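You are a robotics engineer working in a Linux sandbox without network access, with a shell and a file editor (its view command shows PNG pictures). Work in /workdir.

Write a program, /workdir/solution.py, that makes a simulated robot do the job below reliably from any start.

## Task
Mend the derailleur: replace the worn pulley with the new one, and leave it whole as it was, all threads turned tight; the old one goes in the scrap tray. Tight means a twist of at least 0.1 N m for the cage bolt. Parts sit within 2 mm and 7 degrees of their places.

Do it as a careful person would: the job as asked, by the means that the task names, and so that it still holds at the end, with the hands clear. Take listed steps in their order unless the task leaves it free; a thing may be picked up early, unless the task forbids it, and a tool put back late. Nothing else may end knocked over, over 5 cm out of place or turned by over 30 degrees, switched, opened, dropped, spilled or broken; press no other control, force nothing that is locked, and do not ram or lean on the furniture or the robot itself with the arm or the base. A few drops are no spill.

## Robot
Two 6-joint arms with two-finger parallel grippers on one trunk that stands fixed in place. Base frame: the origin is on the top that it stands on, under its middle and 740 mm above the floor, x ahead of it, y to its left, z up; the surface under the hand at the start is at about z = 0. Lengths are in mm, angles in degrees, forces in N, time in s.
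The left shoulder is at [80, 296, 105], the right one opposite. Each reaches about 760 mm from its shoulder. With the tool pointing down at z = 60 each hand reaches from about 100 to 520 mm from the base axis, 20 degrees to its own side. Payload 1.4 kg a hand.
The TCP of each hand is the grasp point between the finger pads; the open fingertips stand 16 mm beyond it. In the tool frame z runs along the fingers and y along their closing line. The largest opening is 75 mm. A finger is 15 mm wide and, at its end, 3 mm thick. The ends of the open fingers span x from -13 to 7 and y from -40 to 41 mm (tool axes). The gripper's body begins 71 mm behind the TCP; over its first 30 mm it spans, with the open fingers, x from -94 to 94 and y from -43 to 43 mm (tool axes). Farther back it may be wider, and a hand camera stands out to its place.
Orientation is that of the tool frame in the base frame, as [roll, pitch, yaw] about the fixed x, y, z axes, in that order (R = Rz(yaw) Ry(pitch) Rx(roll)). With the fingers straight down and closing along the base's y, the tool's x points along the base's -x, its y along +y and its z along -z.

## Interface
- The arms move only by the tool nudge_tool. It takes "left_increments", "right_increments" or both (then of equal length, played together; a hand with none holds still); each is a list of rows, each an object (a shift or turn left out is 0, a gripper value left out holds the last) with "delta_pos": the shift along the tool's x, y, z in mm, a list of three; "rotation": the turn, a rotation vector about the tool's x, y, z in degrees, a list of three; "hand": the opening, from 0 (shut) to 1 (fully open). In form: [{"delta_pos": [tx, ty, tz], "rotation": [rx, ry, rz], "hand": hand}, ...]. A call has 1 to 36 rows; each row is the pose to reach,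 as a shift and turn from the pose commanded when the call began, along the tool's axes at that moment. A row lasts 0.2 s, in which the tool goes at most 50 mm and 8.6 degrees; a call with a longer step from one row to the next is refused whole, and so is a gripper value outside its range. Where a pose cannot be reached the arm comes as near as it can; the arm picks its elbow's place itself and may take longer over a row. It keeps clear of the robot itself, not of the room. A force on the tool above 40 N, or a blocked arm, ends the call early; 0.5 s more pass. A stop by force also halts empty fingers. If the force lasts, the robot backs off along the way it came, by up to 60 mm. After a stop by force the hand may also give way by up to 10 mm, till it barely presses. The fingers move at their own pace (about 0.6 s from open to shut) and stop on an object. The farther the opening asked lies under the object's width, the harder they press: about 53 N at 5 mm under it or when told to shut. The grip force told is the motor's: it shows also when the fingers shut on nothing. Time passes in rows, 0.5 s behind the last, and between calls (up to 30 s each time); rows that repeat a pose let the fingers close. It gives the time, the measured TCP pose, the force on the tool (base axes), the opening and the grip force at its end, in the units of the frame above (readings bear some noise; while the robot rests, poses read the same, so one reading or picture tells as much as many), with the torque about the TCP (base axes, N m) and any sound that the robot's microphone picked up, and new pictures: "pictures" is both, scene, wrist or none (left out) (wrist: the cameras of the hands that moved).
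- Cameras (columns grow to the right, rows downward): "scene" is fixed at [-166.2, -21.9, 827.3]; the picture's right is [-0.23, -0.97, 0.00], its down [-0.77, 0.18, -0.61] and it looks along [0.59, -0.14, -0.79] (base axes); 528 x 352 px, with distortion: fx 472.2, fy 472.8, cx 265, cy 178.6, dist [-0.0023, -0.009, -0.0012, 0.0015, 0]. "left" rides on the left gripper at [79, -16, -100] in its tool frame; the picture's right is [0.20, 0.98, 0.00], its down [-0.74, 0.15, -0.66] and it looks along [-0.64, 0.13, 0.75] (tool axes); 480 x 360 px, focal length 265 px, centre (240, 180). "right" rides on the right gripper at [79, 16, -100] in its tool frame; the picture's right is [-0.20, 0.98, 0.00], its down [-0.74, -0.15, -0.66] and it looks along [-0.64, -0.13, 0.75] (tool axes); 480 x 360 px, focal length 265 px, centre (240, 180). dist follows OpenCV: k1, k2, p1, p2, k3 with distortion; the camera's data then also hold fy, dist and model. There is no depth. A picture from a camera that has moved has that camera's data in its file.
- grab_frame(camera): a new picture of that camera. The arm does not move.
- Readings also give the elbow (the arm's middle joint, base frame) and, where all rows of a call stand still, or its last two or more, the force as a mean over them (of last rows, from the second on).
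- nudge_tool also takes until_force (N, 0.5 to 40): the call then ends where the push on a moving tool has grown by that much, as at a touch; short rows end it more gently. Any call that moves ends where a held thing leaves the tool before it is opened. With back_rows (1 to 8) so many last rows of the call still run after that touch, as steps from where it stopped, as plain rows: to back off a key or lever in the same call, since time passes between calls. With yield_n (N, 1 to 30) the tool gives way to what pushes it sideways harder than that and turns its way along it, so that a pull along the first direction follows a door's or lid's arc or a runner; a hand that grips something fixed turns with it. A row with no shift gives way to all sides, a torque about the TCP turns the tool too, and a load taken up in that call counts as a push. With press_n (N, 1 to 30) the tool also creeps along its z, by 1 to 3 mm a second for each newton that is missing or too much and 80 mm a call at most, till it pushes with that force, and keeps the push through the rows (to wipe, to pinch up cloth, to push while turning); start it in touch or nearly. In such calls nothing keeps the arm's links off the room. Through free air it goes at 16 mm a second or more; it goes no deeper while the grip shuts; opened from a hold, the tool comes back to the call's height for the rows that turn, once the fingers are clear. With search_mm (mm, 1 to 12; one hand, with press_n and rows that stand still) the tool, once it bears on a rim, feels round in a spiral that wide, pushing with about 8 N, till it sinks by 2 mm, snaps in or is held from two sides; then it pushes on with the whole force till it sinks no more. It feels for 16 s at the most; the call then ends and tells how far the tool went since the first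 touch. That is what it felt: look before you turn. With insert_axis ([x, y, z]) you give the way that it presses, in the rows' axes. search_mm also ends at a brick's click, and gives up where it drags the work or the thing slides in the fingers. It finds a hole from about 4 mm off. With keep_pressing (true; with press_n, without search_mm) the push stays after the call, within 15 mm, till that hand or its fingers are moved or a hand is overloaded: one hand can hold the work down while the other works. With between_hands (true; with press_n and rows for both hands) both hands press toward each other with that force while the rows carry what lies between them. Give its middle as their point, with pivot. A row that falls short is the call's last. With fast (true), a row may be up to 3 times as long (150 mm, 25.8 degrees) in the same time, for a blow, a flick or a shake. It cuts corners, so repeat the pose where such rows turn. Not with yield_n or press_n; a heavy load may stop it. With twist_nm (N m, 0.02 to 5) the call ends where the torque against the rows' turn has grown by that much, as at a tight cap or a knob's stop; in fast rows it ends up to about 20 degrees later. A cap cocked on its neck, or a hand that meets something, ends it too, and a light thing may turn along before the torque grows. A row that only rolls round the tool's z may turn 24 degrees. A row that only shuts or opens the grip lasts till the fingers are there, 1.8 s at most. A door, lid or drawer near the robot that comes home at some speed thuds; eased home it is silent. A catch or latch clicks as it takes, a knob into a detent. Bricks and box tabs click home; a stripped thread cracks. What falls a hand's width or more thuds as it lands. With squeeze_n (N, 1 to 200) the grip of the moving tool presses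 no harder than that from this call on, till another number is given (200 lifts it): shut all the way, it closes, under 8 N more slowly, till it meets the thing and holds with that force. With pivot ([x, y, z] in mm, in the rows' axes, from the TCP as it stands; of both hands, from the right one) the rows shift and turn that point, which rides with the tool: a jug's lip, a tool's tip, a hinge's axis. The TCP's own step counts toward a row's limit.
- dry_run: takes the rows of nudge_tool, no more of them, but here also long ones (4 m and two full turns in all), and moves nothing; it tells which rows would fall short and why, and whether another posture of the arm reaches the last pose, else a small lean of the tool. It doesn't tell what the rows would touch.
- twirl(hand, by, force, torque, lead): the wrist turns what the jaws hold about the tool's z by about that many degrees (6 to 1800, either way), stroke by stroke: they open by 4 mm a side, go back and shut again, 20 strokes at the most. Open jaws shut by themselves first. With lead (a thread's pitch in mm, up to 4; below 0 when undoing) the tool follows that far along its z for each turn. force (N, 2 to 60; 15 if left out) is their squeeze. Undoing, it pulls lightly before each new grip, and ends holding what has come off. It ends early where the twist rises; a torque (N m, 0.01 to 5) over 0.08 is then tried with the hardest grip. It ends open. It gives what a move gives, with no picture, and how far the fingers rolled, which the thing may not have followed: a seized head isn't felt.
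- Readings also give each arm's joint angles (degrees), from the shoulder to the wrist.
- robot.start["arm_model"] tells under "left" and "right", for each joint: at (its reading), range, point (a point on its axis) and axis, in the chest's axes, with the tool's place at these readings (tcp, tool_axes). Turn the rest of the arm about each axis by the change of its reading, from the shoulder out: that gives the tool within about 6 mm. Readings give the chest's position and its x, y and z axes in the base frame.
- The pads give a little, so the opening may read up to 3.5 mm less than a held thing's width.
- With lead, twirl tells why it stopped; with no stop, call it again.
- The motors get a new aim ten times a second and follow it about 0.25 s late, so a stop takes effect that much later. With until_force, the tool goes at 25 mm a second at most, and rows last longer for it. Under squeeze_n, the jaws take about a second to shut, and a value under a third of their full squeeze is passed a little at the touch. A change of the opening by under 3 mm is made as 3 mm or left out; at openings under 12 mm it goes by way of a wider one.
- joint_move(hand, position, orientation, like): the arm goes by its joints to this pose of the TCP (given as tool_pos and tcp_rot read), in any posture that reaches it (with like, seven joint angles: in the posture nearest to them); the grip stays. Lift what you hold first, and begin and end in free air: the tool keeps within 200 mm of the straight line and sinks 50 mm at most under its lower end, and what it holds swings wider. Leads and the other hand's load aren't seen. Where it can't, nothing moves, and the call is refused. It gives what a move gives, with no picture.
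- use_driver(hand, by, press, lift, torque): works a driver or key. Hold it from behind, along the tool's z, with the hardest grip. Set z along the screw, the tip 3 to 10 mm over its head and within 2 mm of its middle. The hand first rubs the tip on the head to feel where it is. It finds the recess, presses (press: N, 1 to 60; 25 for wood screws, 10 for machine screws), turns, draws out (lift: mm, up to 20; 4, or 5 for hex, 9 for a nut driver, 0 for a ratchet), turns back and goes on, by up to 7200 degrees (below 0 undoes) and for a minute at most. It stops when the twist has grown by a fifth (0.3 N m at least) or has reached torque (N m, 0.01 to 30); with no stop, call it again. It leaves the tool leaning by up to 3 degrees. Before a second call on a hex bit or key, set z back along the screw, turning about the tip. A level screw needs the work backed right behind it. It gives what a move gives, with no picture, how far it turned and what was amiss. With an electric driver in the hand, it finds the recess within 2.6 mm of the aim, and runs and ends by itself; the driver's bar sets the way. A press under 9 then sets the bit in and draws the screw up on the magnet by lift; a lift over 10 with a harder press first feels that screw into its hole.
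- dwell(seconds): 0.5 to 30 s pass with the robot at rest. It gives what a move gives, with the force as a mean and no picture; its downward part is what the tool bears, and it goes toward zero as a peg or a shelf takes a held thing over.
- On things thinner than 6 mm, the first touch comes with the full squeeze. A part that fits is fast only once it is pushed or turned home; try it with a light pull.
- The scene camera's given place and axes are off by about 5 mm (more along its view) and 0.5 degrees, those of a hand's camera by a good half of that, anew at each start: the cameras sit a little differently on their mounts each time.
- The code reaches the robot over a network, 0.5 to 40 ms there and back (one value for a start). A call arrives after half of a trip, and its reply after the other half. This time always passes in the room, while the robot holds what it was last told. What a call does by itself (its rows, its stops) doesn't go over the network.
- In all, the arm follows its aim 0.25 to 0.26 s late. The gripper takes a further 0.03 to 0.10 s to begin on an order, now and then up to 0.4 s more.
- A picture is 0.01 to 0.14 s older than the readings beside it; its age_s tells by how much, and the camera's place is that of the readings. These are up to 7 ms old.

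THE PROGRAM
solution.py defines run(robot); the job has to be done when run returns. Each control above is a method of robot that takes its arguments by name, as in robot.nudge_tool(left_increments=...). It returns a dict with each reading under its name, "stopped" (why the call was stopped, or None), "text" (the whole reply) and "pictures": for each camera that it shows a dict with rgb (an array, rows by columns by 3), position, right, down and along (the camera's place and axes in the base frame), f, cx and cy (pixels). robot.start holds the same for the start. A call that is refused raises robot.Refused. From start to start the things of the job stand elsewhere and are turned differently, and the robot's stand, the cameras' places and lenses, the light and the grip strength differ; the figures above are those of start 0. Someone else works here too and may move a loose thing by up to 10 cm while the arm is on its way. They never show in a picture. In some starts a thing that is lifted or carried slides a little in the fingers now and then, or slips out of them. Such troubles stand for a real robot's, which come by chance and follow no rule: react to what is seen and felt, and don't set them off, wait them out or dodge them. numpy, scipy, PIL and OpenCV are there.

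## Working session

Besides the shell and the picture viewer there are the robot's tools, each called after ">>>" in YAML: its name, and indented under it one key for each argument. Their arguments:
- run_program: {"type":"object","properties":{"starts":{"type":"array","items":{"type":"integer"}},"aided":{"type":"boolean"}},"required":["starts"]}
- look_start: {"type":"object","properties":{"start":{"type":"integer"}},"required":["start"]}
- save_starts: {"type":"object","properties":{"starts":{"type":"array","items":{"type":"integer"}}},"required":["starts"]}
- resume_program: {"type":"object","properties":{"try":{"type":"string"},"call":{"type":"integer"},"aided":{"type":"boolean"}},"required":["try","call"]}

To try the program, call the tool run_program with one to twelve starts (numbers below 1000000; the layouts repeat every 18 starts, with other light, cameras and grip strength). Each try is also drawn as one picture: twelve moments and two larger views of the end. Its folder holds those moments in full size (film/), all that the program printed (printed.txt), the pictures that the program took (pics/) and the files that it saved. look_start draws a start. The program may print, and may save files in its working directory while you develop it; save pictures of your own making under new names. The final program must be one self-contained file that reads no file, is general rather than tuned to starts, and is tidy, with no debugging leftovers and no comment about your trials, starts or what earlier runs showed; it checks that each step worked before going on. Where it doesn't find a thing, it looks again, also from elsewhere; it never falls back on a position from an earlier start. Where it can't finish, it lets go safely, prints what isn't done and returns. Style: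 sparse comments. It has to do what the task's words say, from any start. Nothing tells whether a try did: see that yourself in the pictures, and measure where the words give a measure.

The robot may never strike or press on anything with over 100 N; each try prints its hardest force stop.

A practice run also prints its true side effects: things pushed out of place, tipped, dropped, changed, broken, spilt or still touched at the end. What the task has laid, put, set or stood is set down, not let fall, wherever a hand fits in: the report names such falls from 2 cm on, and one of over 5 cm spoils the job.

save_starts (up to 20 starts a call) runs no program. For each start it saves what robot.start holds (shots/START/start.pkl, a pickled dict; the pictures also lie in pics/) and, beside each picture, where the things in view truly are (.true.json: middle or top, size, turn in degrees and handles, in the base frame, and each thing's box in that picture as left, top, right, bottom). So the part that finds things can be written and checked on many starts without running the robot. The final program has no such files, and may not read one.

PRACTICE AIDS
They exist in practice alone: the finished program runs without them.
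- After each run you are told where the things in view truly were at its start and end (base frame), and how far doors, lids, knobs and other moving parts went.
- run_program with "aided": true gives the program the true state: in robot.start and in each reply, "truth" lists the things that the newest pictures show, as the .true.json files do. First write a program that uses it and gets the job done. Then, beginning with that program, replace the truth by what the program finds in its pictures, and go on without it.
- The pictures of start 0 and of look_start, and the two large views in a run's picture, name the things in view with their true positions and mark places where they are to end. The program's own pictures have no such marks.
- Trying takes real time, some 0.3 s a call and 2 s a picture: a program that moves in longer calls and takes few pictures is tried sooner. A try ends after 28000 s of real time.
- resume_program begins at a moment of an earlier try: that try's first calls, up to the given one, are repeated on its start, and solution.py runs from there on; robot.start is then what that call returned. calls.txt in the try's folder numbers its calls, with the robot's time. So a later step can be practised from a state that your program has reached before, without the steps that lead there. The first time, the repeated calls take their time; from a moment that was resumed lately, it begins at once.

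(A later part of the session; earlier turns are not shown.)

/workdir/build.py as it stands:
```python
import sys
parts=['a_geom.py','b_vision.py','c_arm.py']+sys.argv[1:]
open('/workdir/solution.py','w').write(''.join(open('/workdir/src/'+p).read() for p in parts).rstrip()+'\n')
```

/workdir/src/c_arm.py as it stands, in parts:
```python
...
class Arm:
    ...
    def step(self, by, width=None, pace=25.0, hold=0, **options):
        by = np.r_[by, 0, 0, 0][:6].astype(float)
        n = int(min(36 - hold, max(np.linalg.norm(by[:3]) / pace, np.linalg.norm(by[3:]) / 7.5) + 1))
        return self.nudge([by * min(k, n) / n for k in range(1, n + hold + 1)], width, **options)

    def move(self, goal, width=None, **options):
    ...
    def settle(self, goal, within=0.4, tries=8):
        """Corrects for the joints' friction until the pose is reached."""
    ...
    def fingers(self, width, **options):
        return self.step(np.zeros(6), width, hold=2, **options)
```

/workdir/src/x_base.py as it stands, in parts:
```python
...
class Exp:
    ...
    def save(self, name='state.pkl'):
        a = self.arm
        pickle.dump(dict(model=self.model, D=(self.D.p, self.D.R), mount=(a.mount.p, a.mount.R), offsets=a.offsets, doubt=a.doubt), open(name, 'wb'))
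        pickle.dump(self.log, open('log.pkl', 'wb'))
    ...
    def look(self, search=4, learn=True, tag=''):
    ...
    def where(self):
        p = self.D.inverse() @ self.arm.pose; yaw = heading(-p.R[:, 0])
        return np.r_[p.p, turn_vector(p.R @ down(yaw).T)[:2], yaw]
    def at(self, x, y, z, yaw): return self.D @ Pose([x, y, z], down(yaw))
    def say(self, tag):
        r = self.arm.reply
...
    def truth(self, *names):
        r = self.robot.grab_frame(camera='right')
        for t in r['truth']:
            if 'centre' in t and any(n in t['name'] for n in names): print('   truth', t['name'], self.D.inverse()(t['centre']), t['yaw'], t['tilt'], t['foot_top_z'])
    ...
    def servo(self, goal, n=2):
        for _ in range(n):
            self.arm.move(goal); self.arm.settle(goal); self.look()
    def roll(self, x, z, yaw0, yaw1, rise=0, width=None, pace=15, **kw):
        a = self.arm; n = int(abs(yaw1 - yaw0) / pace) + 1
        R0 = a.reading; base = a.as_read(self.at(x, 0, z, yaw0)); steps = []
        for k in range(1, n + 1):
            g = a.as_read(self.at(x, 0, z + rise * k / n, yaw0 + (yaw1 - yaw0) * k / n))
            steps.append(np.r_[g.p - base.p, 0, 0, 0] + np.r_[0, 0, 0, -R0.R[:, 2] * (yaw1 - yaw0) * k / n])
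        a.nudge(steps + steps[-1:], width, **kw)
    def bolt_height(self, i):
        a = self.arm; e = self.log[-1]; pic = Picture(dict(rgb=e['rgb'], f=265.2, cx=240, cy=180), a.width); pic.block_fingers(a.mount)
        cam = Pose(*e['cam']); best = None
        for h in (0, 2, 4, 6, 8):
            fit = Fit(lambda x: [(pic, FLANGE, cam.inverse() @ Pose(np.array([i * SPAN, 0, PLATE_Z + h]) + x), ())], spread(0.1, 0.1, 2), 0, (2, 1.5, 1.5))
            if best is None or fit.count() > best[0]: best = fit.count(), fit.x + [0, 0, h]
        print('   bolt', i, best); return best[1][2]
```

```bash
cd /workdir; cat src/b_vision.py
```

```text
# ---------------------------------------------------------------- fitting outlines to pictures

class Picture:
    def __init__(self, data, width=OPEN):
        self.rgb = np.asarray(data['rgb'])
        self.image = cv2.GaussianBlur(self.rgb.astype(np.float32), (0, 0), 0.7)
        self.f, self.centre = float(data['f']), np.array([data['cx'], data['cy']], float)
        self.width = width
        self.blocked = np.zeros(self.rgb.shape[:2], np.uint8)
        self.camera = None

    def pixels(self, points):
        """Of points in the camera's frame."""
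        return self.centre + self.f * points[..., :2] / np.maximum(points[..., 2:], 1.0)

    def project(self, points):
        return self.pixels(self.camera.inverse()(points))

    def on_plane(self, pixel, z):
        ray = self.camera.R @ np.r_[(np.asarray(pixel) - self.centre) / self.f, 1]
        return self.camera.p + ray * (z - self.camera.p[2]) / min(ray[2], -1e-3)

    def colours(self, pixels, order=cv2.INTER_CUBIC):
        at = (pixels - 0.5).astype(np.float32)
        return cv2.remap(self.image, at[..., 0], at[..., 1], order, borderMode=cv2.BORDER_REPLICATE)

    def free(self, pixels):
        size = np.array(self.blocked.shape[::-1])
        at = np.clip(pixels, 0, size - 1).astype(int)
        return ((pixels > 3) & (pixels < size - 3)).all(-1) & (self.blocked[at[..., 1], at[..., 0]] == 0)

    def block(self, points, margin=3):
        """Masks the hull of points in the camera's frame."""
        hull = cv2.convexHull(np.round(self.pixels(points)).astype(np.int32))
        cv2.fillConvexPoly(self.blocked, hull, 1)
        cv2.polylines(self.blocked, [hull], True, 1, 2 * margin)

    def block_fingers(self, mount):
        body = np.vstack([FINGER, [[6, 26, -70], [-55, 0, -60], [6, 0, -62]]]) + [0, self.width / 2, -TIP]
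        for side in (-1, 1):
            for piece in ([0, 1, 2, 3, 4, 8], [0, 4, 5, 6, 7, 8]):
                self.block(mount.inverse()(body[piece] * [1, side, 1]))
        self.blocked[int(self.centre[1] + 0.39 * self.f):] = 1

    def outline(self, edges, view, cover=()):
        """Pixels, outward normals and visibility of edges whose frame lies at view in the camera's."""
        pixels = self.pixels(view(edges.points))
        along = self.pixels(view(edges.points + 0.1 * edges.tangents)) - pixels
        along /= np.linalg.norm(along, axis=1, keepdims=True) + 1e-12
        eye = view.inverse().p
        sight = eye - edges.points
        facing = (edges.tangents[:, 1] * sight[:, 0] - edges.tangents[:, 0] * sight[:, 1]) / sight[:, 2]
        seen = self.free(pixels) & ~covered(edges.points, eye, cover) & (~edges.walled | (facing < 0.08))
        return pixels, along[:, ::-1] * [-1, 1], seen

    def find_steps(self, pixels, normals, step, reach):
        """Offsets along the normals to the best colour steps, and their strengths."""
        s = np.arange(-reach - 1, reach + 1.01, 0.5)
        line = pixels[:, None] + s[None, :, None] * normals[:, None]
        across = (normals[:, ::-1] * [1, -1])[:, None]
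        profile = np.einsum('nsc,nc->ns', sum(self.colours(line + k * across) for k in (-0.7, 0, 0.7)) / 3, step)
        slope = profile[:, :-2] - profile[:, 2:]
        left, middle, right, s = slope[:, :-2], slope[:, 1:-1], slope[:, 2:], s[2:-2]
        score = np.where((middle >= left) & (middle >= right), middle * np.exp(-0.6 * (s / reach) ** 2), 0)
        best = np.arange(len(pixels)), score.argmax(1)
        bend = np.minimum(left[best] - 2 * middle[best] + right[best], -1e-6)
        offset = s[best[1]] + np.clip(0.25 * (left[best] - right[best]) / bend, -0.5, 0.5)
        return offset, np.where(score[best] > 0, middle[best], 0)

    def match(self, pixels, normals, step, shifts):
        """How well an outline agrees with the picture at each of the shifts, from -1 to 1."""
        at = pixels[None] + shifts[:, None]
        change = self.colours(at - 1.3 * normals, cv2.INTER_LINEAR) - self.colours(at + 1.3 * normals, cv2.INTER_LINEAR)
        return (np.tanh(np.einsum('knc,nc->kn', change, step) / 35) * self.free(at)).mean(1)


def pixel_grid(reach, pitch=1.0):
    s = np.arange(-reach, reach + 0.01, pitch)
    return np.stack(np.meshgrid(s, s), -1).reshape(-1, 2)


class Fit:
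    """Least squares for parameters x, from the prior x = 0 with the given covariance.
    layout(x) lists (picture, edges, view, cover) for all that is to be matched."""
    NOISE = 0.3

    def __init__(self, layout, covariance, search=0, reaches=(3, 2, 1.5, 1.5)):
        self.layout = layout
        self.prior = np.linalg.inv(covariance)
        self.x = np.zeros(len(covariance))
        self.information = np.zeros_like(self.prior)
        self.names, self.good = np.zeros(0, object), np.zeros(0, bool)
        shift = self.best_shift(search) if search else 0.0
        for reach in reaches:
            self.improve(reach, shift)
            shift = 0.0
        self.covariance = np.linalg.inv(self.prior + self.information)

    def best_shift(self, search):
        shifts = pixel_grid(search, 1.0 if search < 10 else 1.5)
        total = -0.02 * (shifts ** 2).sum(1) / search ** 2
        for picture, edges, view, cover in self.layout(self.x):
            pixels, normals, seen = picture.outline(edges, view, cover)
            if seen.any():
                total = total + seen.sum() / 100 * picture.match(pixels[seen], normals[seen], edges.step[seen], shifts)
        return shifts[total.argmax()]

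    def pixels(self, x):
        return np.vstack([picture.pixels(view(edges.points)) for picture, edges, view, _ in self.layout(x)])

    def improve(self, reach, shift):
        rows = []
        for picture, edges, view, cover in self.layout(self.x):
            pixels, normals, seen = picture.outline(edges, view, cover)
            pixels = pixels + shift
            offset, strength = picture.find_steps(pixels, normals, edges.step, reach)
            rows.append((pixels + offset[:, None] * normals, normals, seen & picture.free(pixels), strength,
                         np.sign(edges.step.sum(1).round(2)), edges.name))
        found, normals, seen, strength, glare, names = (np.concatenate(column) for column in zip(*rows))
        now = self.pixels(self.x)
        slopes = np.stack([((self.pixels(self.x + 0.01 * d) - now) * normals).sum(1) / 0.01
                           for d in np.eye(len(self.x))] + [glare], 1)
        gap = ((found - now) * normals).sum(1)
        # The last unknown is how far bright things spread over dark ones.
        prior = np.pad(self.prior, (0, 1))
        prior[-1, -1] = 1 / 0.2 ** 2
        trust = seen * np.clip((strength - 5) / 8, 0, 1)
        noise = max(self.NOISE, reach / 5)
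        weight = trust / noise ** 2
        for _ in range(5):
            normal = slopes.T @ (slopes * weight[:, None])
            step = np.linalg.solve(normal + prior, slopes.T @ (weight * gap) - prior @ np.r_[self.x, 0])
            miss = gap - slopes @ step
            weight = trust / noise ** 2 / (1 + (miss / (1.5 * noise)) ** 2) ** 2
        self.x = self.x + step[:-1]
        self.information = normal[:-1, :-1] - np.outer(normal[:-1, -1], normal[-1, :-1]) / (normal + prior)[-1, -1]
        self.names, self.good = names[seen], ((trust > 0.3) & (abs(miss) < 0.6))[seen]

    def count(self, *names):
        return int(self.good[np.isin(self.names, names)].sum() if names else self.good.sum())

    def share(self, *names):
        return self.count(*names) / max(1, np.isin(self.names, names).sum() if names else len(self.good))


def spread(*sigmas):
    return np.diag(np.square(np.hstack(sigmas), dtype=float))


def find_mount(pictures):
    """The camera's pose in the fingertips' frame, from the outlines of the fingers."""
    nominal = Pose(CAMERA_POS - [0, 0, TIP], CAMERA_ROT)
    fingers = [finger_edges(picture.width).placed(Pose([0, 0, -TIP])) for picture in pictures]
    start = nominal
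    for search, reaches in ((16, (5, 4, 3)), (0, (3, 2, 1.5, 1.5))):
        fit = Fit(lambda x: [(picture, edges, start.plus(x).inverse(), ()) for picture, edges in zip(pictures, fingers)],
                  spread([4] * 3, [0.2] * 3), search, reaches)
        start = Pose(start.plus(fit.x).p, nominal.R) if search else start.plus(fit.x)
    return start, fit.share()
```

```bash
cd /workdir; cat src/c_arm.py; cat src/x_base.py
```

```text
# ---------------------------------------------------------------- the arm

class Chain:
    JOINTS = [0, 1, 3, 4, 5, 6]

    def __init__(self, start):
        model, chest = start['arm_model']['right'], np.array(start['chest position'])
        self.at, self.limits, points, axes = (np.array(model[key], float)[self.JOINTS]
                                              for key in ('at', 'range', 'point', 'axis'))
        self.points, self.axes = points + chest, axes / np.linalg.norm(axes, axis=1, keepdims=True)
        tool = Rotation.from_matrix(np.array(model['tool_axes']).T).as_matrix()
        self.tip = Pose(model['tcp'] + chest, tool) @ Pose([0, 0, TIP])
        self.foot = self.points[0] * [1, 1, 0]

    def forward(self, q):
        """The fingertips' pose and its slopes by the joint angles."""
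        link, joints = Pose(), []
        for point, axis, angle in zip(self.points, self.axes, q - self.at):
            joints.append((link(point), link.R @ axis))
            R = cv2.Rodrigues(axis * np.radians(angle))[0]
            link = link @ Pose(point - R @ point, R)
        tip = link @ self.tip
        points, axes = (np.array(column) for column in zip(*joints))
        return tip, np.hstack([np.radians(np.cross(axes, tip.p - points)), axes]).T

    def solve(self, goal):
        """Joint angles for a pose, and by how many degrees they keep clear of their ends."""
        base = heading(goal.p - self.foot)
        q = np.array([base, 25, 80, 65, 90, wrap(base - heading(-goal.R[:, 0]))])
        for _ in range(25):
            tip, slopes = self.forward(q)
            miss = goal.minus(tip)
            if abs(miss).max() < 0.05:
                ends = np.minimum(q - self.limits[:, 0], self.limits[:, 1] - q)
                return q, min(ends.min(), q[2] - 20)
            step = np.linalg.solve(slopes.T @ slopes + 1e-3 * np.eye(6), slopes.T @ miss)
            q = q + step / max(1, abs(step).max() / 15)
        return q, -90.0


class Arm:
    """The right arm. Poses are those of the fingertips' middle; what the motors read is corrected by
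    offsets that are learnt from pictures of the derailleur."""
    PLAY = np.array([0.13, 0.06, 0.06, 0.08, 0.1, 0.12])
    GAIN, SOFT = 1.0, 0.15
    FRICTION = np.array([0.12, 0.27, 0.27, 0.11, 0.17, 0.17])

    def __init__(self, robot):
        self.robot, self.reply = robot, robot.start
        self.chain = Chain(robot.start)
        self.mount = Pose(CAMERA_POS - [0, 0, TIP], CAMERA_ROT)
        self.offsets = np.zeros(18)
        self.doubt = spread([0.5, 0.7, 0.7, 1.2, 1.2, 1.5], [4, 4, 4], [1, 1, 2.5], [1.2] * 3, [0.7] * 3)
        self.play = np.zeros(6)
        self.lag = np.zeros(6)

    @property
    def reading(self):
        R = Rotation.from_euler('xyz', self.reply['right_tcp_rot'], degrees=True).as_matrix()
        return Pose(self.reply['right_tool_pos'], R) @ Pose([0, 0, TIP])

    @property
    def joints(self):
        return np.array(self.reply['right_joint angles'])[Chain.JOINTS]

    @property
    def width(self):
        return float(self.reply['right_width'])

    @property
    def force(self):
        return np.array(self.reply['right_contact_force'])

    @property
    def pose(self):
        return self.reading.plus(self.sensitivity(self.joints) @ self.offsets + self.play)

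    def sensitivity(self, q):
        tip, slopes = self.chain.forward(q)
        lever = np.radians(np.cross(np.eye(3), tip.p - self.chain.foot - [300, 0, 80])).T
        none = np.zeros((3, 3))
        return np.hstack([slopes, np.block([[np.eye(3), lever, tip.R, none], [none, np.eye(3), none, tip.R]])])

    def play_spread(self):
        slopes = self.chain.forward(self.joints)[1] * self.PLAY
        return slopes @ slopes.T + spread([0.12] * 3, [0.05] * 3)

    def uncertainty(self):
        A = self.sensitivity(self.joints)
        return A @ self.doubt @ A.T + self.play_spread()

    def learn(self, pose, covariance):
        A = self.sensitivity(self.joints)
        gain = self.doubt @ A.T @ np.linalg.inv(A @ self.doubt @ A.T + self.play_spread() + covariance)
        self.offsets = self.offsets + gain @ (pose.minus(self.reading) - A @ self.offsets)
        self.doubt = self.doubt - gain @ A @ self.doubt + 1e-4 * np.eye(18)

    def believe(self, pose):
        self.play = pose.minus(self.reading) - self.sensitivity(self.joints) @ self.offsets

    def as_read(self, goal):
        return goal.plus(-self.sensitivity(self.chain.solve(goal)[0]) @ self.offsets - self.play)

    def room(self, goal):
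        return self.chain.solve(self.as_read(goal))[1]

    def picture(self):
        picture = Picture(self.robot.grab_frame(camera='right')['pictures']['right'], self.width)
        picture.camera = self.pose @ self.mount
        picture.block_fingers(self.mount)
        return picture

    def nudge(self, steps, width=None, **options):
        """Plays steps, each a shift of the fingertips and a turn about them in the base's axes."""
        R = self.reading.R
        rows = []
        for step in steps:
            rotation = R.T @ step[3:]
            shift = R.T @ step[:3] + TIP * (UP - turn(rotation) @ UP)
            rows.append({'delta_pos': shift.tolist(), 'rotation': rotation.tolist()})
            if width is not None:
                rows[-1]['hand'] = float(np.clip(width / OPEN, 0, 1))
        before, q = self.reading, self.joints
        ahead = self.chain.forward(q)[1] @ self.lag
        self.reply = self.robot.nudge_tool(right_increments=rows, **options)
        slopes = self.chain.forward(self.joints)[1]
        travel = self.joints - q
        if self.reply['stopped'] or 'press_n' in options or self.fell_short():
            self.lag = np.zeros(6)
        else:
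            self.lag = np.linalg.solve(slopes, before.plus(ahead).plus(steps[-1]).minus(self.reading))
            self.lag += np.where(abs(travel) > 0.8, 0.3 * (self.FRICTION * np.sign(travel) - self.lag), 0)
        return self.reply

    def fell_short(self):
        return 'out of reach' in self.reply['text']

    def step(self, by, width=None, pace=25.0, hold=0, **options):
        by = np.r_[by, 0, 0, 0][:6].astype(float)
        n = int(min(36 - hold, max(np.linalg.norm(by[:3]) / pace, np.linalg.norm(by[3:]) / 7.5) + 1))
        return self.nudge([by * min(k, n) / n for k in range(1, n + hold + 1)], width, **options)

    def move(self, goal, width=None, **options):
        if np.abs(goal.minus(self.pose)).max() > 12:
            self.play = np.zeros(6)
        aim = self.as_read(goal)
        q, now = self.chain.solve(aim)[0], self.joints
        slopes, slopes_now = self.chain.forward(q)[1], self.chain.forward(now)[1]
        miss = aim.minus(self.reading)
        travel = np.linalg.solve(slopes, miss) if abs(miss).max() < 15 else q - now
        share = np.clip(abs(travel) / self.SOFT, 0, 1)
        lag = share * self.GAIN * self.FRICTION * np.sign(travel) + (1 - share) * self.lag
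        return self.step(aim.plus(slopes @ lag).minus(self.reading.plus(slopes_now @ self.lag)), width, **options)

    def settle(self, goal, within=0.4, tries=8):
        """Corrects for the joints' friction until the pose is reached."""
        for _ in range(tries):
            miss = goal.minus(self.pose)
            if np.linalg.norm(miss[:3] * [1, 1, 0.7]) < within and np.linalg.norm(miss[3:]) < 0.8:
                return True
            self.move(goal)
        return False

    def fingers(self, width, **options):
        return self.step(np.zeros(6), width, hold=2, **options)


import pickle
np.set_printoptions(suppress=True, precision=2, linewidth=200)
KEEP = ('stopped', 'text', 'pictures', 'truth', 'arm_model')
class Exp:
    def __init__(self, robot, state=None):
        self.robot = robot; self.log = []
        if state:
            s = pickle.load(open(state, 'rb'))
            robot.start['arm_model'] = s['model']
        self.arm = Arm(robot)
        self.model = robot.start['arm_model']
        self.present = dict(plate=True, worn=True, bolt0=True, bolt1=True)
        if state:
            self.D = Pose(*s['D']); self.arm.mount = Pose(*s['mount']); self.arm.offsets = s['offsets']; self.arm.doubt = s['doubt']
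    def save(self, name='state.pkl'):
        a = self.arm
        pickle.dump(dict(model=self.model, D=(self.D.p, self.D.R), mount=(a.mount.p, a.mount.R), offsets=a.offsets, doubt=a.doubt), open(name, 'wb'))
        pickle.dump(self.log, open('log.pkl', 'wb'))
    def scene(self):
        e = STAND + GUIDE.placed(Pose([0, 0, PULLEY_Z], spin(180))); cover = list(STAND_COVER)
        if self.present['worn']: e = e + WORN.placed(Pose([SPAN, 0, PULLEY_Z], spin(180))); cover.append((64, (SPAN, 0), (SPAN, 0), 25))
        if self.present['plate']: e = e + PLATE.placed(PLATE_SEAT); cover += moved_cover(PLATE_COVER, PLATE_SEAT)
        for i in (0, 1):
            if self.present[f'bolt{i}']: e = e + FLANGE.placed(Pose([i * SPAN, 0, PLATE_Z])); cover.append((HEAD_Z, (i * SPAN, 0), (i * SPAN, 0), 4.3))
        return e, cover
    def look(self, search=4, learn=True, tag=''):
        a = self.arm; pic = a.picture(); e, cover = self.scene()
        a.play = np.zeros(6); prior = a.pose
        fit = Fit(lambda x: [(pic, e, (prior.plus(x) @ a.mount).inverse() @ self.D, cover)], a.uncertainty() * (4 if learn else 16), search, (5, 4, 3, 2, 1.5, 1.5) if search > 8 else (3, 2, 1.5, 1.5))
        pose = prior.plus(fit.x)
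        if learn and fit.count() > 50: a.learn(pose, fit.covariance * 4)
        a.believe(pose)
        c = self.D.inverse() @ pose @ a.mount
        self.log.append(dict(tag=tag, rgb=pic.rgb, cam=(c.p, c.R), mount=(a.mount.p, a.mount.R), width=a.width, reply={k: v for k, v in a.reply.items() if k not in KEEP}))
        print(f'  look {len(self.log) - 1} {tag}: n {fit.count()} share {fit.share():.2f} corr', fit.x, 'sd', np.sqrt(np.diag(fit.covariance))[:3], 'at', self.where())
    def where(self):
        p = self.D.inverse() @ self.arm.pose; yaw = heading(-p.R[:, 0])
        return np.r_[p.p, turn_vector(p.R @ down(yaw).T)[:2], yaw]
    def at(self, x, y, z, yaw): return self.D @ Pose([x, y, z], down(yaw))
    def say(self, tag):
        r = self.arm.reply
        extra = [l for l in r['text'].split('\n') if not l.startswith(("left_", "right_", "chest", "time_s", "right joints", "stopped"))]
        print(f"{r['time_s']:.1f} {tag}:", self.where(), 'F', r['right_contact_force'], 'M', r['right_wrist_torque'], 'w', r['right_width'], r['right_finger_force'], (r['stopped'] or '')[:70], extra or '')
    def truth(self, *names):
        r = self.robot.grab_frame(camera='right')
        for t in r['truth']:
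            if 'centre' in t and any(n in t['name'] for n in names): print('   truth', t['name'], self.D.inverse()(t['centre']), t['yaw'], t['tilt'], t['foot_top_z'])
    def begin(self):
        a = self.arm
        T = {t['name']: np.array(t['centre']) for t in self.robot.start['truth'] if 'centre' in t}
        self.D = Pose(T['guide pulley'] * [1, 1, 0], spin(-45))
        pics = [Picture(self.robot.start['pictures']['right'], a.width)]
        a.move(self.at(60, 0, 118, 45), 20)
        a.fingers(20)
        pics.append(Picture(self.robot.grab_frame(camera='right')['pictures']['right'], a.width))
        a.mount, share = find_mount(pics)
        print('mount', a.mount.p, share)
        self.look(18)
        for x, y, yaw in ((30, -20, 0), (20, -10, 90), (60, -10, 130), (72, 0, 45)):
            a.move(self.at(x, y, 105, yaw)); self.look(6)
    def servo(self, goal, n=2):
        for _ in range(n):
            self.arm.move(goal); self.arm.settle(goal); self.look()
    def roll(self, x, z, yaw0, yaw1, rise=0, width=None, pace=15, **kw):
        a = self.arm; n = int(abs(yaw1 - yaw0) / pace) + 1
        R0 = a.reading; base = a.as_read(self.at(x, 0, z, yaw0)); steps = []
        for k in range(1, n + 1):
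            g = a.as_read(self.at(x, 0, z + rise * k / n, yaw0 + (yaw1 - yaw0) * k / n))
            steps.append(np.r_[g.p - base.p, 0, 0, 0] + np.r_[0, 0, 0, -R0.R[:, 2] * (yaw1 - yaw0) * k / n])
        a.nudge(steps + steps[-1:], width, **kw)
    def bolt_height(self, i):
        a = self.arm; e = self.log[-1]; pic = Picture(dict(rgb=e['rgb'], f=265.2, cx=240, cy=180), a.width); pic.block_fingers(a.mount)
        cam = Pose(*e['cam']); best = None
        for h in (0, 2, 4, 6, 8):
            fit = Fit(lambda x: [(pic, FLANGE, cam.inverse() @ Pose(np.array([i * SPAN, 0, PLATE_Z + h]) + x), ())], spread(0.1, 0.1, 2), 0, (2, 1.5, 1.5))
            if best is None or fit.count() > best[0]: best = fit.count(), fit.x + [0, 0, h]
        print('   bolt', i, best); return best[1][2]
```

```bash
cd /workdir; cat dev.py; cat src/x2.py; cat src/x3.py; cat shots/1/pics/*scene.true.json | head -150
```

```text
import pickle, numpy as np, cv2
from scipy.spatial.transform import Rotation as Rot
np.set_printoptions(suppress=True, precision=2, linewidth=200)
def load(d): return pickle.load(open(f'/workdir/runs/{d}/log.pkl','rb'))
def campose(c):
    R=np.stack([c['right'],c['down'],c['along']],1); u,s,v=np.linalg.svd(R)
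    return np.array(c['position'],float), u@v
def proj(P,p,R,f=265.2,cx=240.,cy=180.):
    q=(np.atleast_2d(P)-p)@R
    return np.stack([cx+f*q[:,0]/q[:,2],cy+f*q[:,1]/q[:,2]],1)
def tile(ims,cols,out):
    H=max(i.shape[0] for i in ims);W=max(i.shape[1] for i in ims)
    cols=min(cols,len(ims))
    M=np.zeros(((len(ims)+cols-1)//cols*H,cols*W,3),np.uint8)
    for k,im in enumerate(ims): M[k//cols*H:k//cols*H+im.shape[0],k%cols*W:k%cols*W+im.shape[1]]=im if im.ndim==3 else im[...,None]
    cv2.imwrite(out,M[...,::-1])
def grid(im,box,s):
    x0,y0,x1,y1=box
    o=cv2.resize(im[y0:y1,x0:x1],None,fx=s,fy=s,interpolation=cv2.INTER_CUBIC).copy()
    st=20 if s<5 else 10
    for x in range((x0+st-1)//st*st,x1,st):
        X=int((x-x0+.5)*s); cv2.line(o,(X,0),(X,8),(255,255,0)); cv2.putText(o,str(x),(X-10,20),0,.35,(255,255,0))
        for y in range((y0+st-1)//st*st,y1,st): cv2.circle(o,(X,int((y-y0+.5)*s)),1,(255,255,0),-1)
    for y in range((y0+st-1)//st*st,y1,st):
        Y=int((y-y0+.5)*s); cv2.putText(o,str(y),(2,Y+3),0,.35,(255,255,0))
    return o
def ortho(im,p,R,z,box,s,f=265.2):
    x0,y0,x1,y1=box
    xs=np.arange(x0,x1,1/s);ys=np.arange(y1,y0,-1/s)
    X,Y=np.meshgrid(xs,ys);P=np.stack([X,Y,np.full_like(X,z)],-1).reshape(-1,3)
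    u=proj(P,p,R,f).reshape(*X.shape,2).astype(np.float32)
    return cv2.remap(im,u[...,0]-.5,u[...,1]-.5,cv2.INTER_CUBIC)
def ogrid(o,box,s,st=10):
    o=o.copy();x0,y0,x1,y1=box
    for x in range(-(-x0//st)*st,x1,st):
        cv2.putText(o,str(x),(int((x-x0)*s)-8,12),0,.35,(255,255,0))
        for y in range(-(-y0//st)*st,y1,st): cv2.circle(o,(int((x-x0)*s),int((y1-y)*s)),1,(255,0,255),-1)
    for y in range(-(-y0//st)*st,y1,st): cv2.putText(o,str(y),(0,int((y1-y)*s)+3),0,.35,(255,255,0))
    return o
RD=Rot.from_euler('z',-45,degrees=True).as_matrix()
def show(run,idx,pt=(72,0,78),half=(70,50),s=4,cols=4,out='/workdir/tmp/m.png',name='log.pkl',gamma=.75):
    L=pickle.load(open(f'/workdir/runs/{run}/{name}','rb'));ims=[]
    for i in (idx if idx is not None else range(len(L))):
        e=L[i]; c=proj(np.array(pt,float),*e['cam'])[0].astype(int) if pt is not None else np.array([232,150])
        c=np.clip(c,half,[480-half[0],360-half[1]])
        im=(255*(e['rgb'][c[1]-half[1]:c[1]+half[1],c[0]-half[0]:c[0]+half[0]]/255.)**gamma).astype(np.uint8)
        im=cv2.resize(im,None,fx=s,fy=s,interpolation=cv2.INTER_CUBIC);cv2.putText(im,f"{i} {e.get('tag','')}",(3,14),0,.5,(255,255,0));ims.append(im)
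    tile(ims,cols,out)

def run(robot):
    X = Exp(robot, '/workdir/runs/005_start1/end.pkl'); a = X.arm
    X.present['bolt1'] = False
    a.step([0, 0, 8], 20); X.say('up')
    lo, hi = -55, 155
    X.servo(X.at(72, 0, 85, 150), 1); h = X.bolt_height(1)
    X.roll(72, 85, 150, lo, pace=20); X.say('back')
    for k in range(8):
        X.servo(X.at(72, 0, 84, lo), 1); h = X.bolt_height(1)
        a.move(X.at(72, 0, max(77.3, 75.5 + h), lo)); X.say('down')
        a.fingers(0, squeeze_n=30); X.say('grip')
        X.roll(72, 77, lo, hi, rise=0.47); X.say('rolled')
        X.truth('bolt')
        a.fingers(20); a.step([0, 0, 5]); X.say('open')
        X.roll(72, 84, hi, lo, pace=20); X.say('back')
    X.save('end.pkl')

def run(robot):
    import time
    a = Arm(robot); rng = np.random.default_rng(0)
    c = np.array([366, -250, 112.])
    a.move(Pose(c, down(0)))
    for name, gain, soft, pace in (('none', 0, 1e-6, 25), ('comp', 1, 0.15, 25), ('comp slow', 1, 0.15, 2), ('soft', 1, 0.4, 2), ('half', 0.6, 0.3, 2), ('integ', 1, 100, 2)):
        a.GAIN, a.SOFT = gain, soft; E = []; t = time.time()
        for k in range(10):
            g = Pose(c + rng.uniform(-7, 7, 3), down(0)); e = []
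            for i in range(4):
                a.move(g, pace=pace); e.append(a.pose.minus(g))
            E.append(e)
        E = np.array(E); print(name, 'real', round(time.time() - t))
        print(np.sqrt((E ** 2).mean(0)))
    a.GAIN, a.SOFT = 0, 1e-6
    for amp in (1.5, 3):
        E = []
        for k in range(10):
            g = Pose(c + rng.uniform(-7, 7, 3), down(0)); a.move(g)
            d = a.chain.forward(a.joints)[1] @ (a.FRICTION * [1, 1, -1, 1, 1, 1])
            a.nudge([d * amp * (1 - i / 18) * (1 if i // 2 % 2 else -1) for i in range(18)] + [0 * d]); e = [a.pose.minus(g)]
            a.step(np.zeros(6), hold=10); e.append(a.pose.minus(g)); E.append(e)
        E = np.array(E); print('dither', amp); print(E.mean(0)); print(E.std(0))
{"time_s": 0.0, "things": [{"name": "guide pulley", "centre": [341.0, -203.0, 67.0], "size": [49.0, 50.0, 11.0], "yaw": -45.0, "tilt": 0, "foot_top_z": [62.0, 73.0], "box": [290, 175, 313, 197]}, {"name": "new pulley", "centre": [360.0, -281.0, 5.0], "size": [49.0, 50.0, 11.0], "yaw": -11.0, "tilt": 0, "foot_top_z": [0.0, 11.0], "box": [321, 192, 338, 207]}, {"name": "cage plate", "centre": [366.0, -228.0, 80.0], "size": [103.0, 31.0, 14.0], "yaw": -45.0, "tilt": 0, "foot_top_z": [73.0, 87.0], "box": [295, 172, 340, 192]}, {"name": "cage bolt", "centre": [341.0, -202.0, 75.0], "size": [14.0, 14.0, 13.0], "yaw": -45.0, "tilt": 0, "foot_top_z": [68.0, 81.0], "box": [299, 183, 305, 188]}, {"name": "cage bolt", "centre": [392.0, -253.0, 75.0], "size": [14.0, 14.0, 13.0], "yaw": -45.0, "tilt": 0, "foot_top_z": [68.0, 81.0], "box": [330, 175, 337, 181]}, {"name": "worn pulley", "centre": [392.0, -254.0, 67.0], "size": [49.0, 50.0, 11.0], "yaw": -45.0, "tilt": 0, "foot_top_z": [62.0, 73.0], "box": [322, 169, 344, 190]}, {"name":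 "scrap tray", "top": [225.0, -30.0, 4.0], "size": [144.0, 104.0], "yaw": -45.0}, {"name": "derailleur parts board", "centre": [564.0, -419.0, 26.0], "size": [230.0, 160.0, 52.0], "yaw": -66.0, "tilt": 0, "foot_top_z": [0.0, 52.0], "box": [391, 130, 473, 201]}, {"name": "hex driver", "centre": [629.0, -467.0, 84.0], "size": [27.0, 23.0, 143.0], "yaw": -66.0, "tilt": 0, "foot_top_z": [12.0, 155.0], "box": [461, 124, 488, 145]}, {"name": "scrap tray", "centre": [225.0, -30.0, 13.0], "size": [150.0, 110.0, 25.0], "yaw": -45.0, "tilt": 0, "foot_top_z": [0.0, 25.0], "box": [176, 166, 247, 224]}, {"name": "derailleur leaflet", "centre": [567.0, 33.0, 133.0], "size": [420.0, 193.0, 265.0], "yaw": -36.0, "tilt": 0, "foot_top_z": [0.0, 265.0], "box": [156, -1, 356, 133]}]}
```

View /workdir/runs/006_start1/film.png

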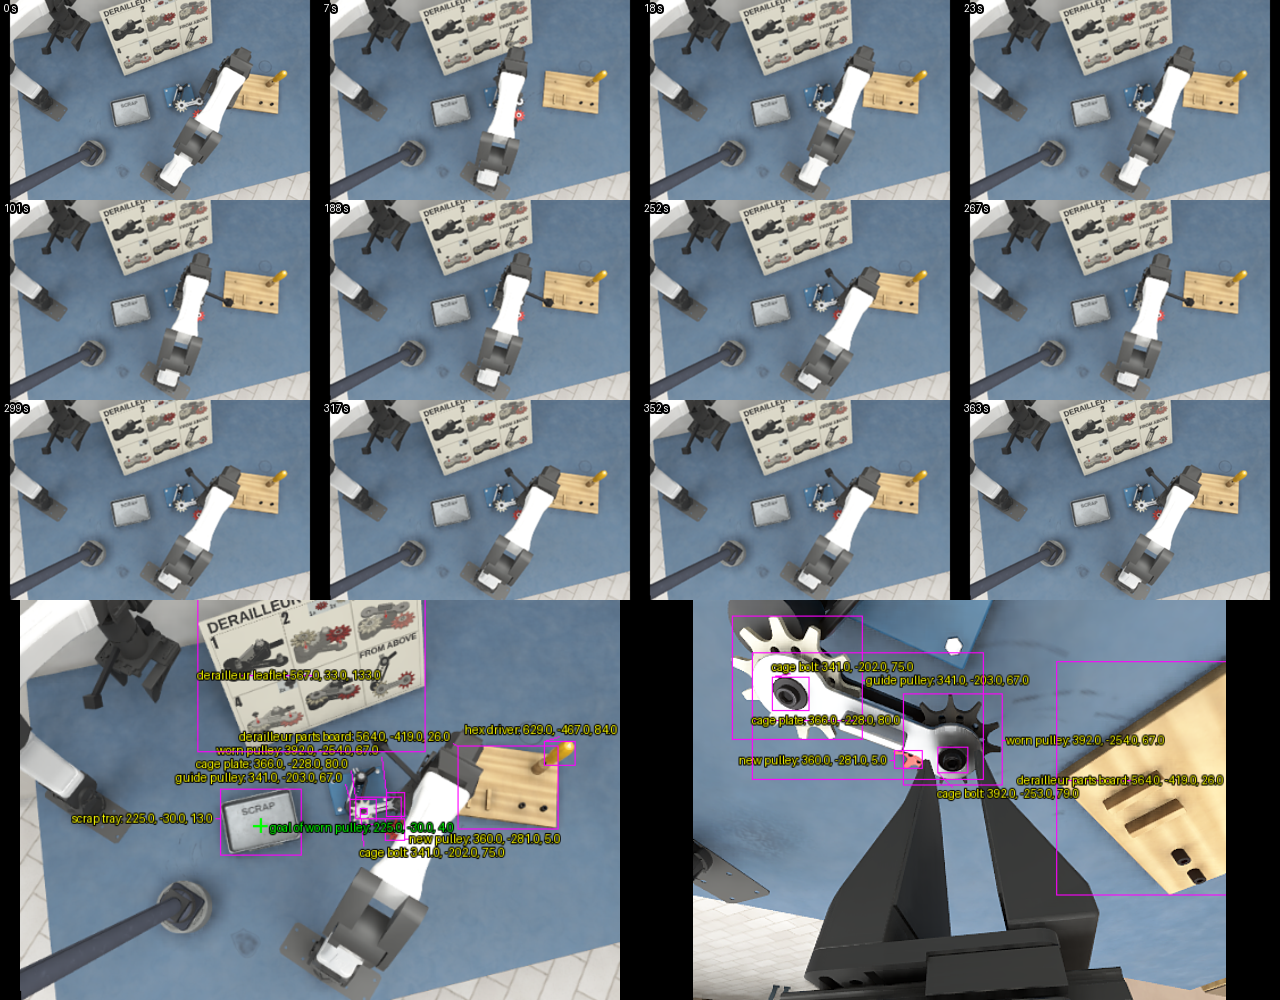

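```bash
cd /workdir; ls runs/006_start1 runs/006_start1/film start0/pics pics; tail -30 runs/006_start1/printed.txt; tail -5 runs/006_start1/calls.txt | cut -c1-200
```

```text
pics:

runs/006_start1:
calls.txt
end.pkl
film
film.png
log.pkl
pics
printed.txt
solution.py

runs/006_start1/film:
00_0s.png
01_7s.png
02_18s.png
03_23s.png
04_101s.png
05_188s.png
06_252s.png
07_267s.png
08_299s.png
09_317s.png
10_352s.png
11_363s.png

start0/pics:
000_left.json
000_left.png
000_right.json
000_right.png
000_scene.json
000_scene.png
   truth cage bolt [71.42  0.71 80.  ] 169.0 3 [73.0, 87.0]
313.9 open: [ 72.11  -0.97  84.38  -0.03  -0.25 154.87] F [-0.3, -0.5, 0.0] M [-0.02, 0.0, -0.01] w 20.2 0.1  ["right joints allow a turn about the tool's z of: [220.0, -20.0]"]
316.8 back: [ 72.41  -0.23  86.13  -0.07  -0.06 -55.03] F [-0.4, 0.1, -0.1] M [0.0, 0.0, -0.02] w 20.2 0.1  ["right joints allow a turn about the tool's z of: [10.0, -230.0]"]
  look 6 : n 94 share 0.78 corr [-0.05  0.41 -0.19 -0.03  0.1   0.01] sd [0.07 0.07 0.09] at [ 71.17   0.81  84.3   -0.1   -0.13 -54.68]
   bolt 1 (20, array([0.2 , 0.05, 4.94]))
318.5 down: [ 72.07   0.33  81.4    0.17   0.17 -55.08] F [-2.3, 0.8, -0.8] M [0.0, -0.05, 0.01] w 20.2 0.0  ["right joints allow a turn about the tool's z of: [10.0, -230.0]"]
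320.0 grip: [ 71.69   0.6   80.8    0.15   0.03 -55.08] F [0.5, 0.2, 0.2] M [0.02, 0.08, 0.0] w 12.2 26.4  ["right joints allow a turn about the tool's z of: [10.0, -230.0]"]
323.7 rolled: [ 71.84   0.86  81.09   0.34  -0.02 154.71] F [-1.1, -0.5, -0.5] M [-0.02, -0.03, -0.01] w 12.2 26.4  ["right joints allow a turn about the tool's z of: [220.0, -20.0]"]
   truth cage bolt [-0.71  0.71 75.  ] -45.0 0 [68.0, 81.0]
   truth cage bolt [71.42  0.71 80.  ] 6.0 1 [73.0, 86.0]
325.7 open: [ 71.64  -1.49  83.28  -0.02   0.17 154.81] F [-0.1, -0.1, 0.9] M [-0.03, -0.01, 0.0] w 20.2 0.0  ["right joints allow a turn about the tool's z of: [220.0, -20.0]"]
328.7 back: [ 71.21   1.28  85.3    0.04   0.2  -54.68] F [-0.2, -0.9, 0.2] M [-0.02, -0.01, 0.01] w 20.2 0.1  ["right joints allow a turn about the tool's z of: [10.0, -230.0]"]
  look 7 : n 93 share 0.78 corr [-0.06  0.49 -0.2  -0.01  0.02  0.01] sd [0.07 0.07 0.09] at [ 72.66   0.31  83.86   0.12  -0.06 -54.69]
   bolt 1 (21, array([0.2 , 0.07, 4.96]))
335.8 down: [ 71.14  -0.11  79.67  -0.07   0.05 -55.09] F [0.5, 0.3, 0.0] M [0.02, 0.03, 0.0] w 20.2 0.1  ["right joints allow a turn about the tool's z of: [10.0, -230.0]"]
337.3 grip: [ 71.66   0.12  80.46  -0.02  -0.04 -55.09] F [-0.4, 0.3, 0.5] M [0.04, -0.01, -0.02] w 12.2 29.2  ["right joints allow a turn about the tool's z of: [10.0, -230.0]"]
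341.1 rolled: [ 71.16   0.79  79.96   0.17   0.39 154.61] F [1.3, 0.4, 0.6] M [0.03, -0.01, -0.02] w 12.2 29.6  ["right joints allow a turn about the tool's z of: [220.0, -20.0]"]
   truth cage bolt [-0.71  0.71 75.  ] -45.0 0 [68.0, 81.0]
   truth cage bolt [71.42  0.71 80.  ] -145.0 1 [73.0, 86.0]
342.9 open: [ 70.48  -0.31  83.76   0.22   0.25 154.71] F [-0.6, -0.2, 0.3] M [-0.02, -0.02, 0.01] w 20.2 0.0  ["right joints allow a turn about the tool's z of: [220.0, -20.0]"]
345.8 back: [ 71.     0.39  85.28  -0.09   0.27 -54.79] F [0.9, 0.2, -0.1] M [-0.01, 0.02, -0.01] w 20.2 0.0  ["right joints allow a turn about the tool's z of: [10.0, -230.0]"]
  look 8 : n 92 share 0.77 corr [-0.04  0.35  0.09 -0.01  0.03 -0.02] sd [0.07 0.07 0.09] at [ 72.07  -0.08  84.51   0.11  -0.05 -55.01]
   bolt 1 (20, array([0.12, 0.03, 5.55]))
353.0 down: [ 73.21   1.2   84.2    0.41  -0.33 -55.01] F [-0.6, 0.9, -0.2] M [0.0, -0.01, 0.01] w 20.2 0.1  ["right joints allow a turn about the tool's z of: [10.0, -230.0]"]
354.7 grip: [ 71.58   0.15  82.62  -0.05   0.2  -55.11] F [-0.8, -0.4, -0.7] M [-0.01, 0.0, -0.01] w 7.0 42.7  ["right joints allow a turn about the tool's z of: [10.0, -230.0]"]
358.4 rolled: [ 72.44   0.29  82.6    0.03   0.14 154.69] F [0.8, 1.2, 1.8] M [0.01, 0.03, 0.0] w 7.0 43.4  ["right joints allow a turn about the tool's z of: [220.0, -20.0]"]
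   truth cage bolt [-0.71  0.71 75.  ] -45.0 0 [68.0, 81.0]
   truth cage bolt [71.42  0.71 80.  ] 65.0 0 [73.0, 86.0]
360.4 open: [ 71.99   0.69  86.4    0.16  -0.04 154.69] F [-0.1, 0.2, 0.0] M [0.04, -0.02, 0.02] w 19.8 0.0  ["right joints allow a turn about the tool's z of: [220.0, -20.0]"]
363.4 back: [ 73.74   0.6   86.93  -0.25   0.32 -54.81] F [-1.6, 0.0, -0.6] M [0.0, -0.01, -0.03] w 19.8 0.1  ["right joints allow a turn about the tool's z of: [10.0, -230.0]"]
157 358.4 s nudge_tool
158 358.4 s grab_frame
159 359.7 s nudge_tool
160 360.4 s nudge_tool
161 363.4 s nudge_tool
```

```bash
cd /workdir; sed -i 's/GAIN, SOFT = 1.0, 0.15/GAIN, SOFT = 1.0, 0.4/' src/c_arm.py
sed -i 's/"right joints", "stopped"/"right joints", "stopped"/' src/x_base.py
python3 - <<'E'
s=open('/workdir/src/x_base.py').read()
s=s.replace('''if not l.startswith(("left_", "right_", "chest", "time_s", "right joints", "stopped"))]''','''if not l.strip().startswith(("left_", "right_", "chest", "time_s", "right joints", "stopped", "left joints"))]''')
open('/workdir/src/x_base.py','w').write(s)
E
cat > src/x4.py <<'E'

def run(robot):
    X = Exp(robot, '/workdir/runs/006_start1/end.pkl'); a = X.arm
    X.present['bolt1'] = False
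    lo, hi = -55, 155
    X.roll(72, 87, lo, 45, pace=20)
    X.servo(X.at(72, 0, 87, 45), 1); h = X.bolt_height(1)
    a.move(X.at(72, 0, 80, 45)); a.settle(X.at(72, 0, 80, 45)); X.say('down')
    a.fingers(0, squeeze_n=30); X.say('grip'); X.look(tag='grip')
    a.step([0, 0, 12], pace=3); X.say('lift'); X.look(tag='lifted'); X.truth('bolt')
    for x, y, z, yaw in ((90, 20, 90, 45), (100, 30, 84, 45), (110, 0, 84, 0), (72, 40, 84, 90)):
        a.move(X.at(x, y, z, yaw)); X.look(tag='hole')
    a.move(X.at(72, 0, 92, 150)); X.servo(X.at(72, 0, 87, 150), 2); X.truth('bolt')
    a.step([0, 0, -10], pace=0.5, until_force=4); X.say('touch'); X.look(tag='in'); X.truth('bolt')
    X.save('in.pkl')
    z = X.where()[2]
    X.roll(72, z, hi, lo, rise=-0.47); X.say('rolled'); X.truth('bolt')
    a.fingers(20); a.step([0, 0, 5]); X.say('open'); X.truth('bolt')
    X.roll(72, 84, lo, hi, pace=20); X.say('back')
    for k in range(12):
        X.servo(X.at(72, 0, 85, hi), 1); h = X.bolt_height(1)
        g = X.at(72, 0, max(77.3, 75.0 + h), hi)
        a.move(g); X.say('down')
        a.fingers(0, squeeze_n=30); X.say('grip')
        X.roll(72, 77, hi, lo, rise=-0.47, twist_nm=0.3); X.say('rolled')
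        X.truth('bolt')
        a.fingers(20); a.step([0, 0, 5]); X.say('open')
        X.roll(72, 84, X.where()[5], hi, pace=20); X.say('back')
    X.save('end.pkl')
E
python3 build.py x_base.py x4.py
```

```text
(no output)
```

>>> resume_program:
  try: "runs/006_start1"
  call: 161
  aided: true

```text
start 1: the program ran to its end; ended at 621 s after 262 calls; force stops 0; side effects: none; picture: runs/008_start1/film.png
truly, at the start (base frame, mm): guide pulley middle [341.0, -203.0, 67.0], turned -45.0 degrees; new pulley middle [360.0, -281.0, 5.0], turned -11.0 degrees; cage plate middle [366.0, -228.0, 80.0], turned -45.0 degrees; cage bolt middle [341.0, -202.0, 75.0], turned -45.0 degrees; cage bolt middle [392.0, -253.0, 75.0], turned -45.0 degrees; worn pulley middle [392.0, -254.0, 67.0], turned -45.0 degrees; scrap tray top [225.0, -30.0, 4.0], turned -45.0 degrees; derailleur parts board middle [564.0, -419.0, 26.0], turned -66.0 degrees; hex driver middle [629.0, -467.0, 84.0], turned -66.0 degrees; scrap tray middle [225.0, -30.0, 13.0], turned -45.0 degrees; derailleur leaflet middle [567.0, 33.0, 133.0], turned -36.0 degrees
truly, at the end (base frame, mm): guide pulley middle [341.0, -203.0, 67.0], turned -45.0 degrees; new pulley middle [360.0, -281.0, 5.0], turned -11.0 degrees; cage plate middle [366.0, -228.0, 80.0], turned -45.0 degrees; cage bolt middle [392.0, -253.0, 75.0], turned 95.0 degrees; worn pulley middle [392.0, -254.0, 67.0], turned -45.0 degrees; scrap tray top [225.0, -30.0, 4.0], turned -45.0 degrees; derailleur parts board middle [564.0, -419.0, 26.0], turned -66.0 degrees; scrap tray middle [225.0, -30.0, 13.0], turned -45.0 degrees; hex driver middle [629.0, -467.0, 84.0], turned -66.0 degrees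; derailleur leaflet middle [567.0, 33.0, 133.0], turned -36.0 degrees
1  0.08] sd [0.08 0.15 0.21] at [ 77.1    0.08  83.09   0.6   -1.44 154.76]
   bolt 1 (18, array([-0.  ,  0.01,  1.36]))
576.3 down: [ 75.58  -2.03  77.18   0.12  -1.3  154.86] F [-0.9, -0.1, -1.5] M [-0.01, -0.01, 0.01] w 20.2 0.0  
577.8 grip: [ 75.62  -1.52  77.08   0.16  -1.21 154.86] F [0.4, -0.5, 0.7] M [0.03, -0.01, 0.03] w 12.2 28.8  
581.5 rolled: [ 70.24   2.71  76.64   0.49   0.17 -54.24] F [-0.3, 1.6, 0.3] M [-0.05, -0.05, 0.03] w 12.2 28.8  
   truth cage bolt [-0.71  0.71 75.  ] -45.0 0 [68.0, 81.0]
   truth cage bolt [71.42  0.71 75.  ] -74.0 0 [69.0, 82.0]
583.5 open: [ 72.78   0.25  79.86   0.05  -0.24 -54.84] F [-1.9, 0.8, -1.5] M [0.01, -0.05, -0.01] w 20.2 0.1  
586.5 back: [ 76.68  -1.81  79.46  -0.24  -1.12 154.56] F [1.6, 0.5, 1.0] M [-0.04, -0.01, -0.02] w 20.2 0.0  
  look 20 : n 47 share 0.72 corr [-0.22  0.6  -0.25 -0.03  0.02  0.09] sd [0.07 0.15 0.2 ] at [ 77.7    1.17  84.22   1.11  -2.14 154.97]
   bolt 1 (17, array([0.  , 0.01, 0.98]))
593.7 down: [ 78.92   5.08  82.36   2.    -2.59 154.96] F [1.6, 0.2, 1.3] M [-0.01, 0.05, -0.04] w 20.2 0.1  
595.6 grip: [ 79.02   5.22  81.47   2.04  -2.95 154.86] F [0.1, -0.6, 0.1] M [0.0, 0.03, 0.02] w 0.0 19.0  
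599.3 rolled: [ 77.99   5.17  78.1    1.26  -2.1  -54.84] F [1.0, 0.7, 0.3] M [0.01, 0.0, 0.0] w 0.0 18.7  
   truth cage bolt [-0.71  0.71 75.  ] -45.0 0 [68.0, 81.0]
   truth cage bolt [71.42  0.71 75.  ] -73.0 0 [69.0, 82.0]
601.3 open: [ 84.08   9.95  82.16   2.37  -3.28 -55.04] F [1.8, 0.0, -1.1] M [-0.01, -0.03, -0.01] w 19.8 0.3  
604.2 back: [ 78.6    5.39  83.83   1.5   -2.45 154.86] F [1.9, -1.0, 0.5] M [0.0, 0.01, 0.0] w 19.8 0.0  
  look 21 : n 44 share 0.71 corr [-0.17  0.46  0.26  0.    0.01  0.13] sd [0.07 0.16 0.22] at [ 76.3   -0.93  87.55  -0.46  -1.3  154.81]
   bolt 1 (23, array([0.03, 0.05, 0.86]))
611.4 down: [ 74.86  -3.14  77.05  -0.86  -1.21 154.92] F [-0.3, 0.5, 0.3] M [-0.03, -0.01, -0.02] w 19.8 0.0  
613.0 grip: [ 75.21  -1.45  77.16  -0.68  -1.31 155.01] F [-0.3, 0.9, 0.2] M [0.04, 0.0, -0.04] w 12.2 28.9  
616.7 rolled: [ 70.37   2.68  76.47   0.01   0.43 -54.59] F [0.5, 1.1, 0.5] M [0.02, -0.01, -0.01] w 12.2 27.9  
   truth cage bolt [-0.71  0.71 75.  ] -45.0 0 [68.0, 81.0]
   truth cage bolt [71.42  0.71 75.  ] 94.0 0 [68.0, 81.0]
618.5 open: [ 71.84  -1.45  78.01  -1.18  -0.12 -54.59] F [2.2, -0.2, 0.2] M [0.03, -0.04, 0.02] w 20.2 0.0  
621.4 back: [ 75.79  -3.04  80.54  -1.18  -0.93 154.32] F [0.1, -0.5, 0.8] M [0.02, -0.02, 0.0] w 20.2 0.0
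```

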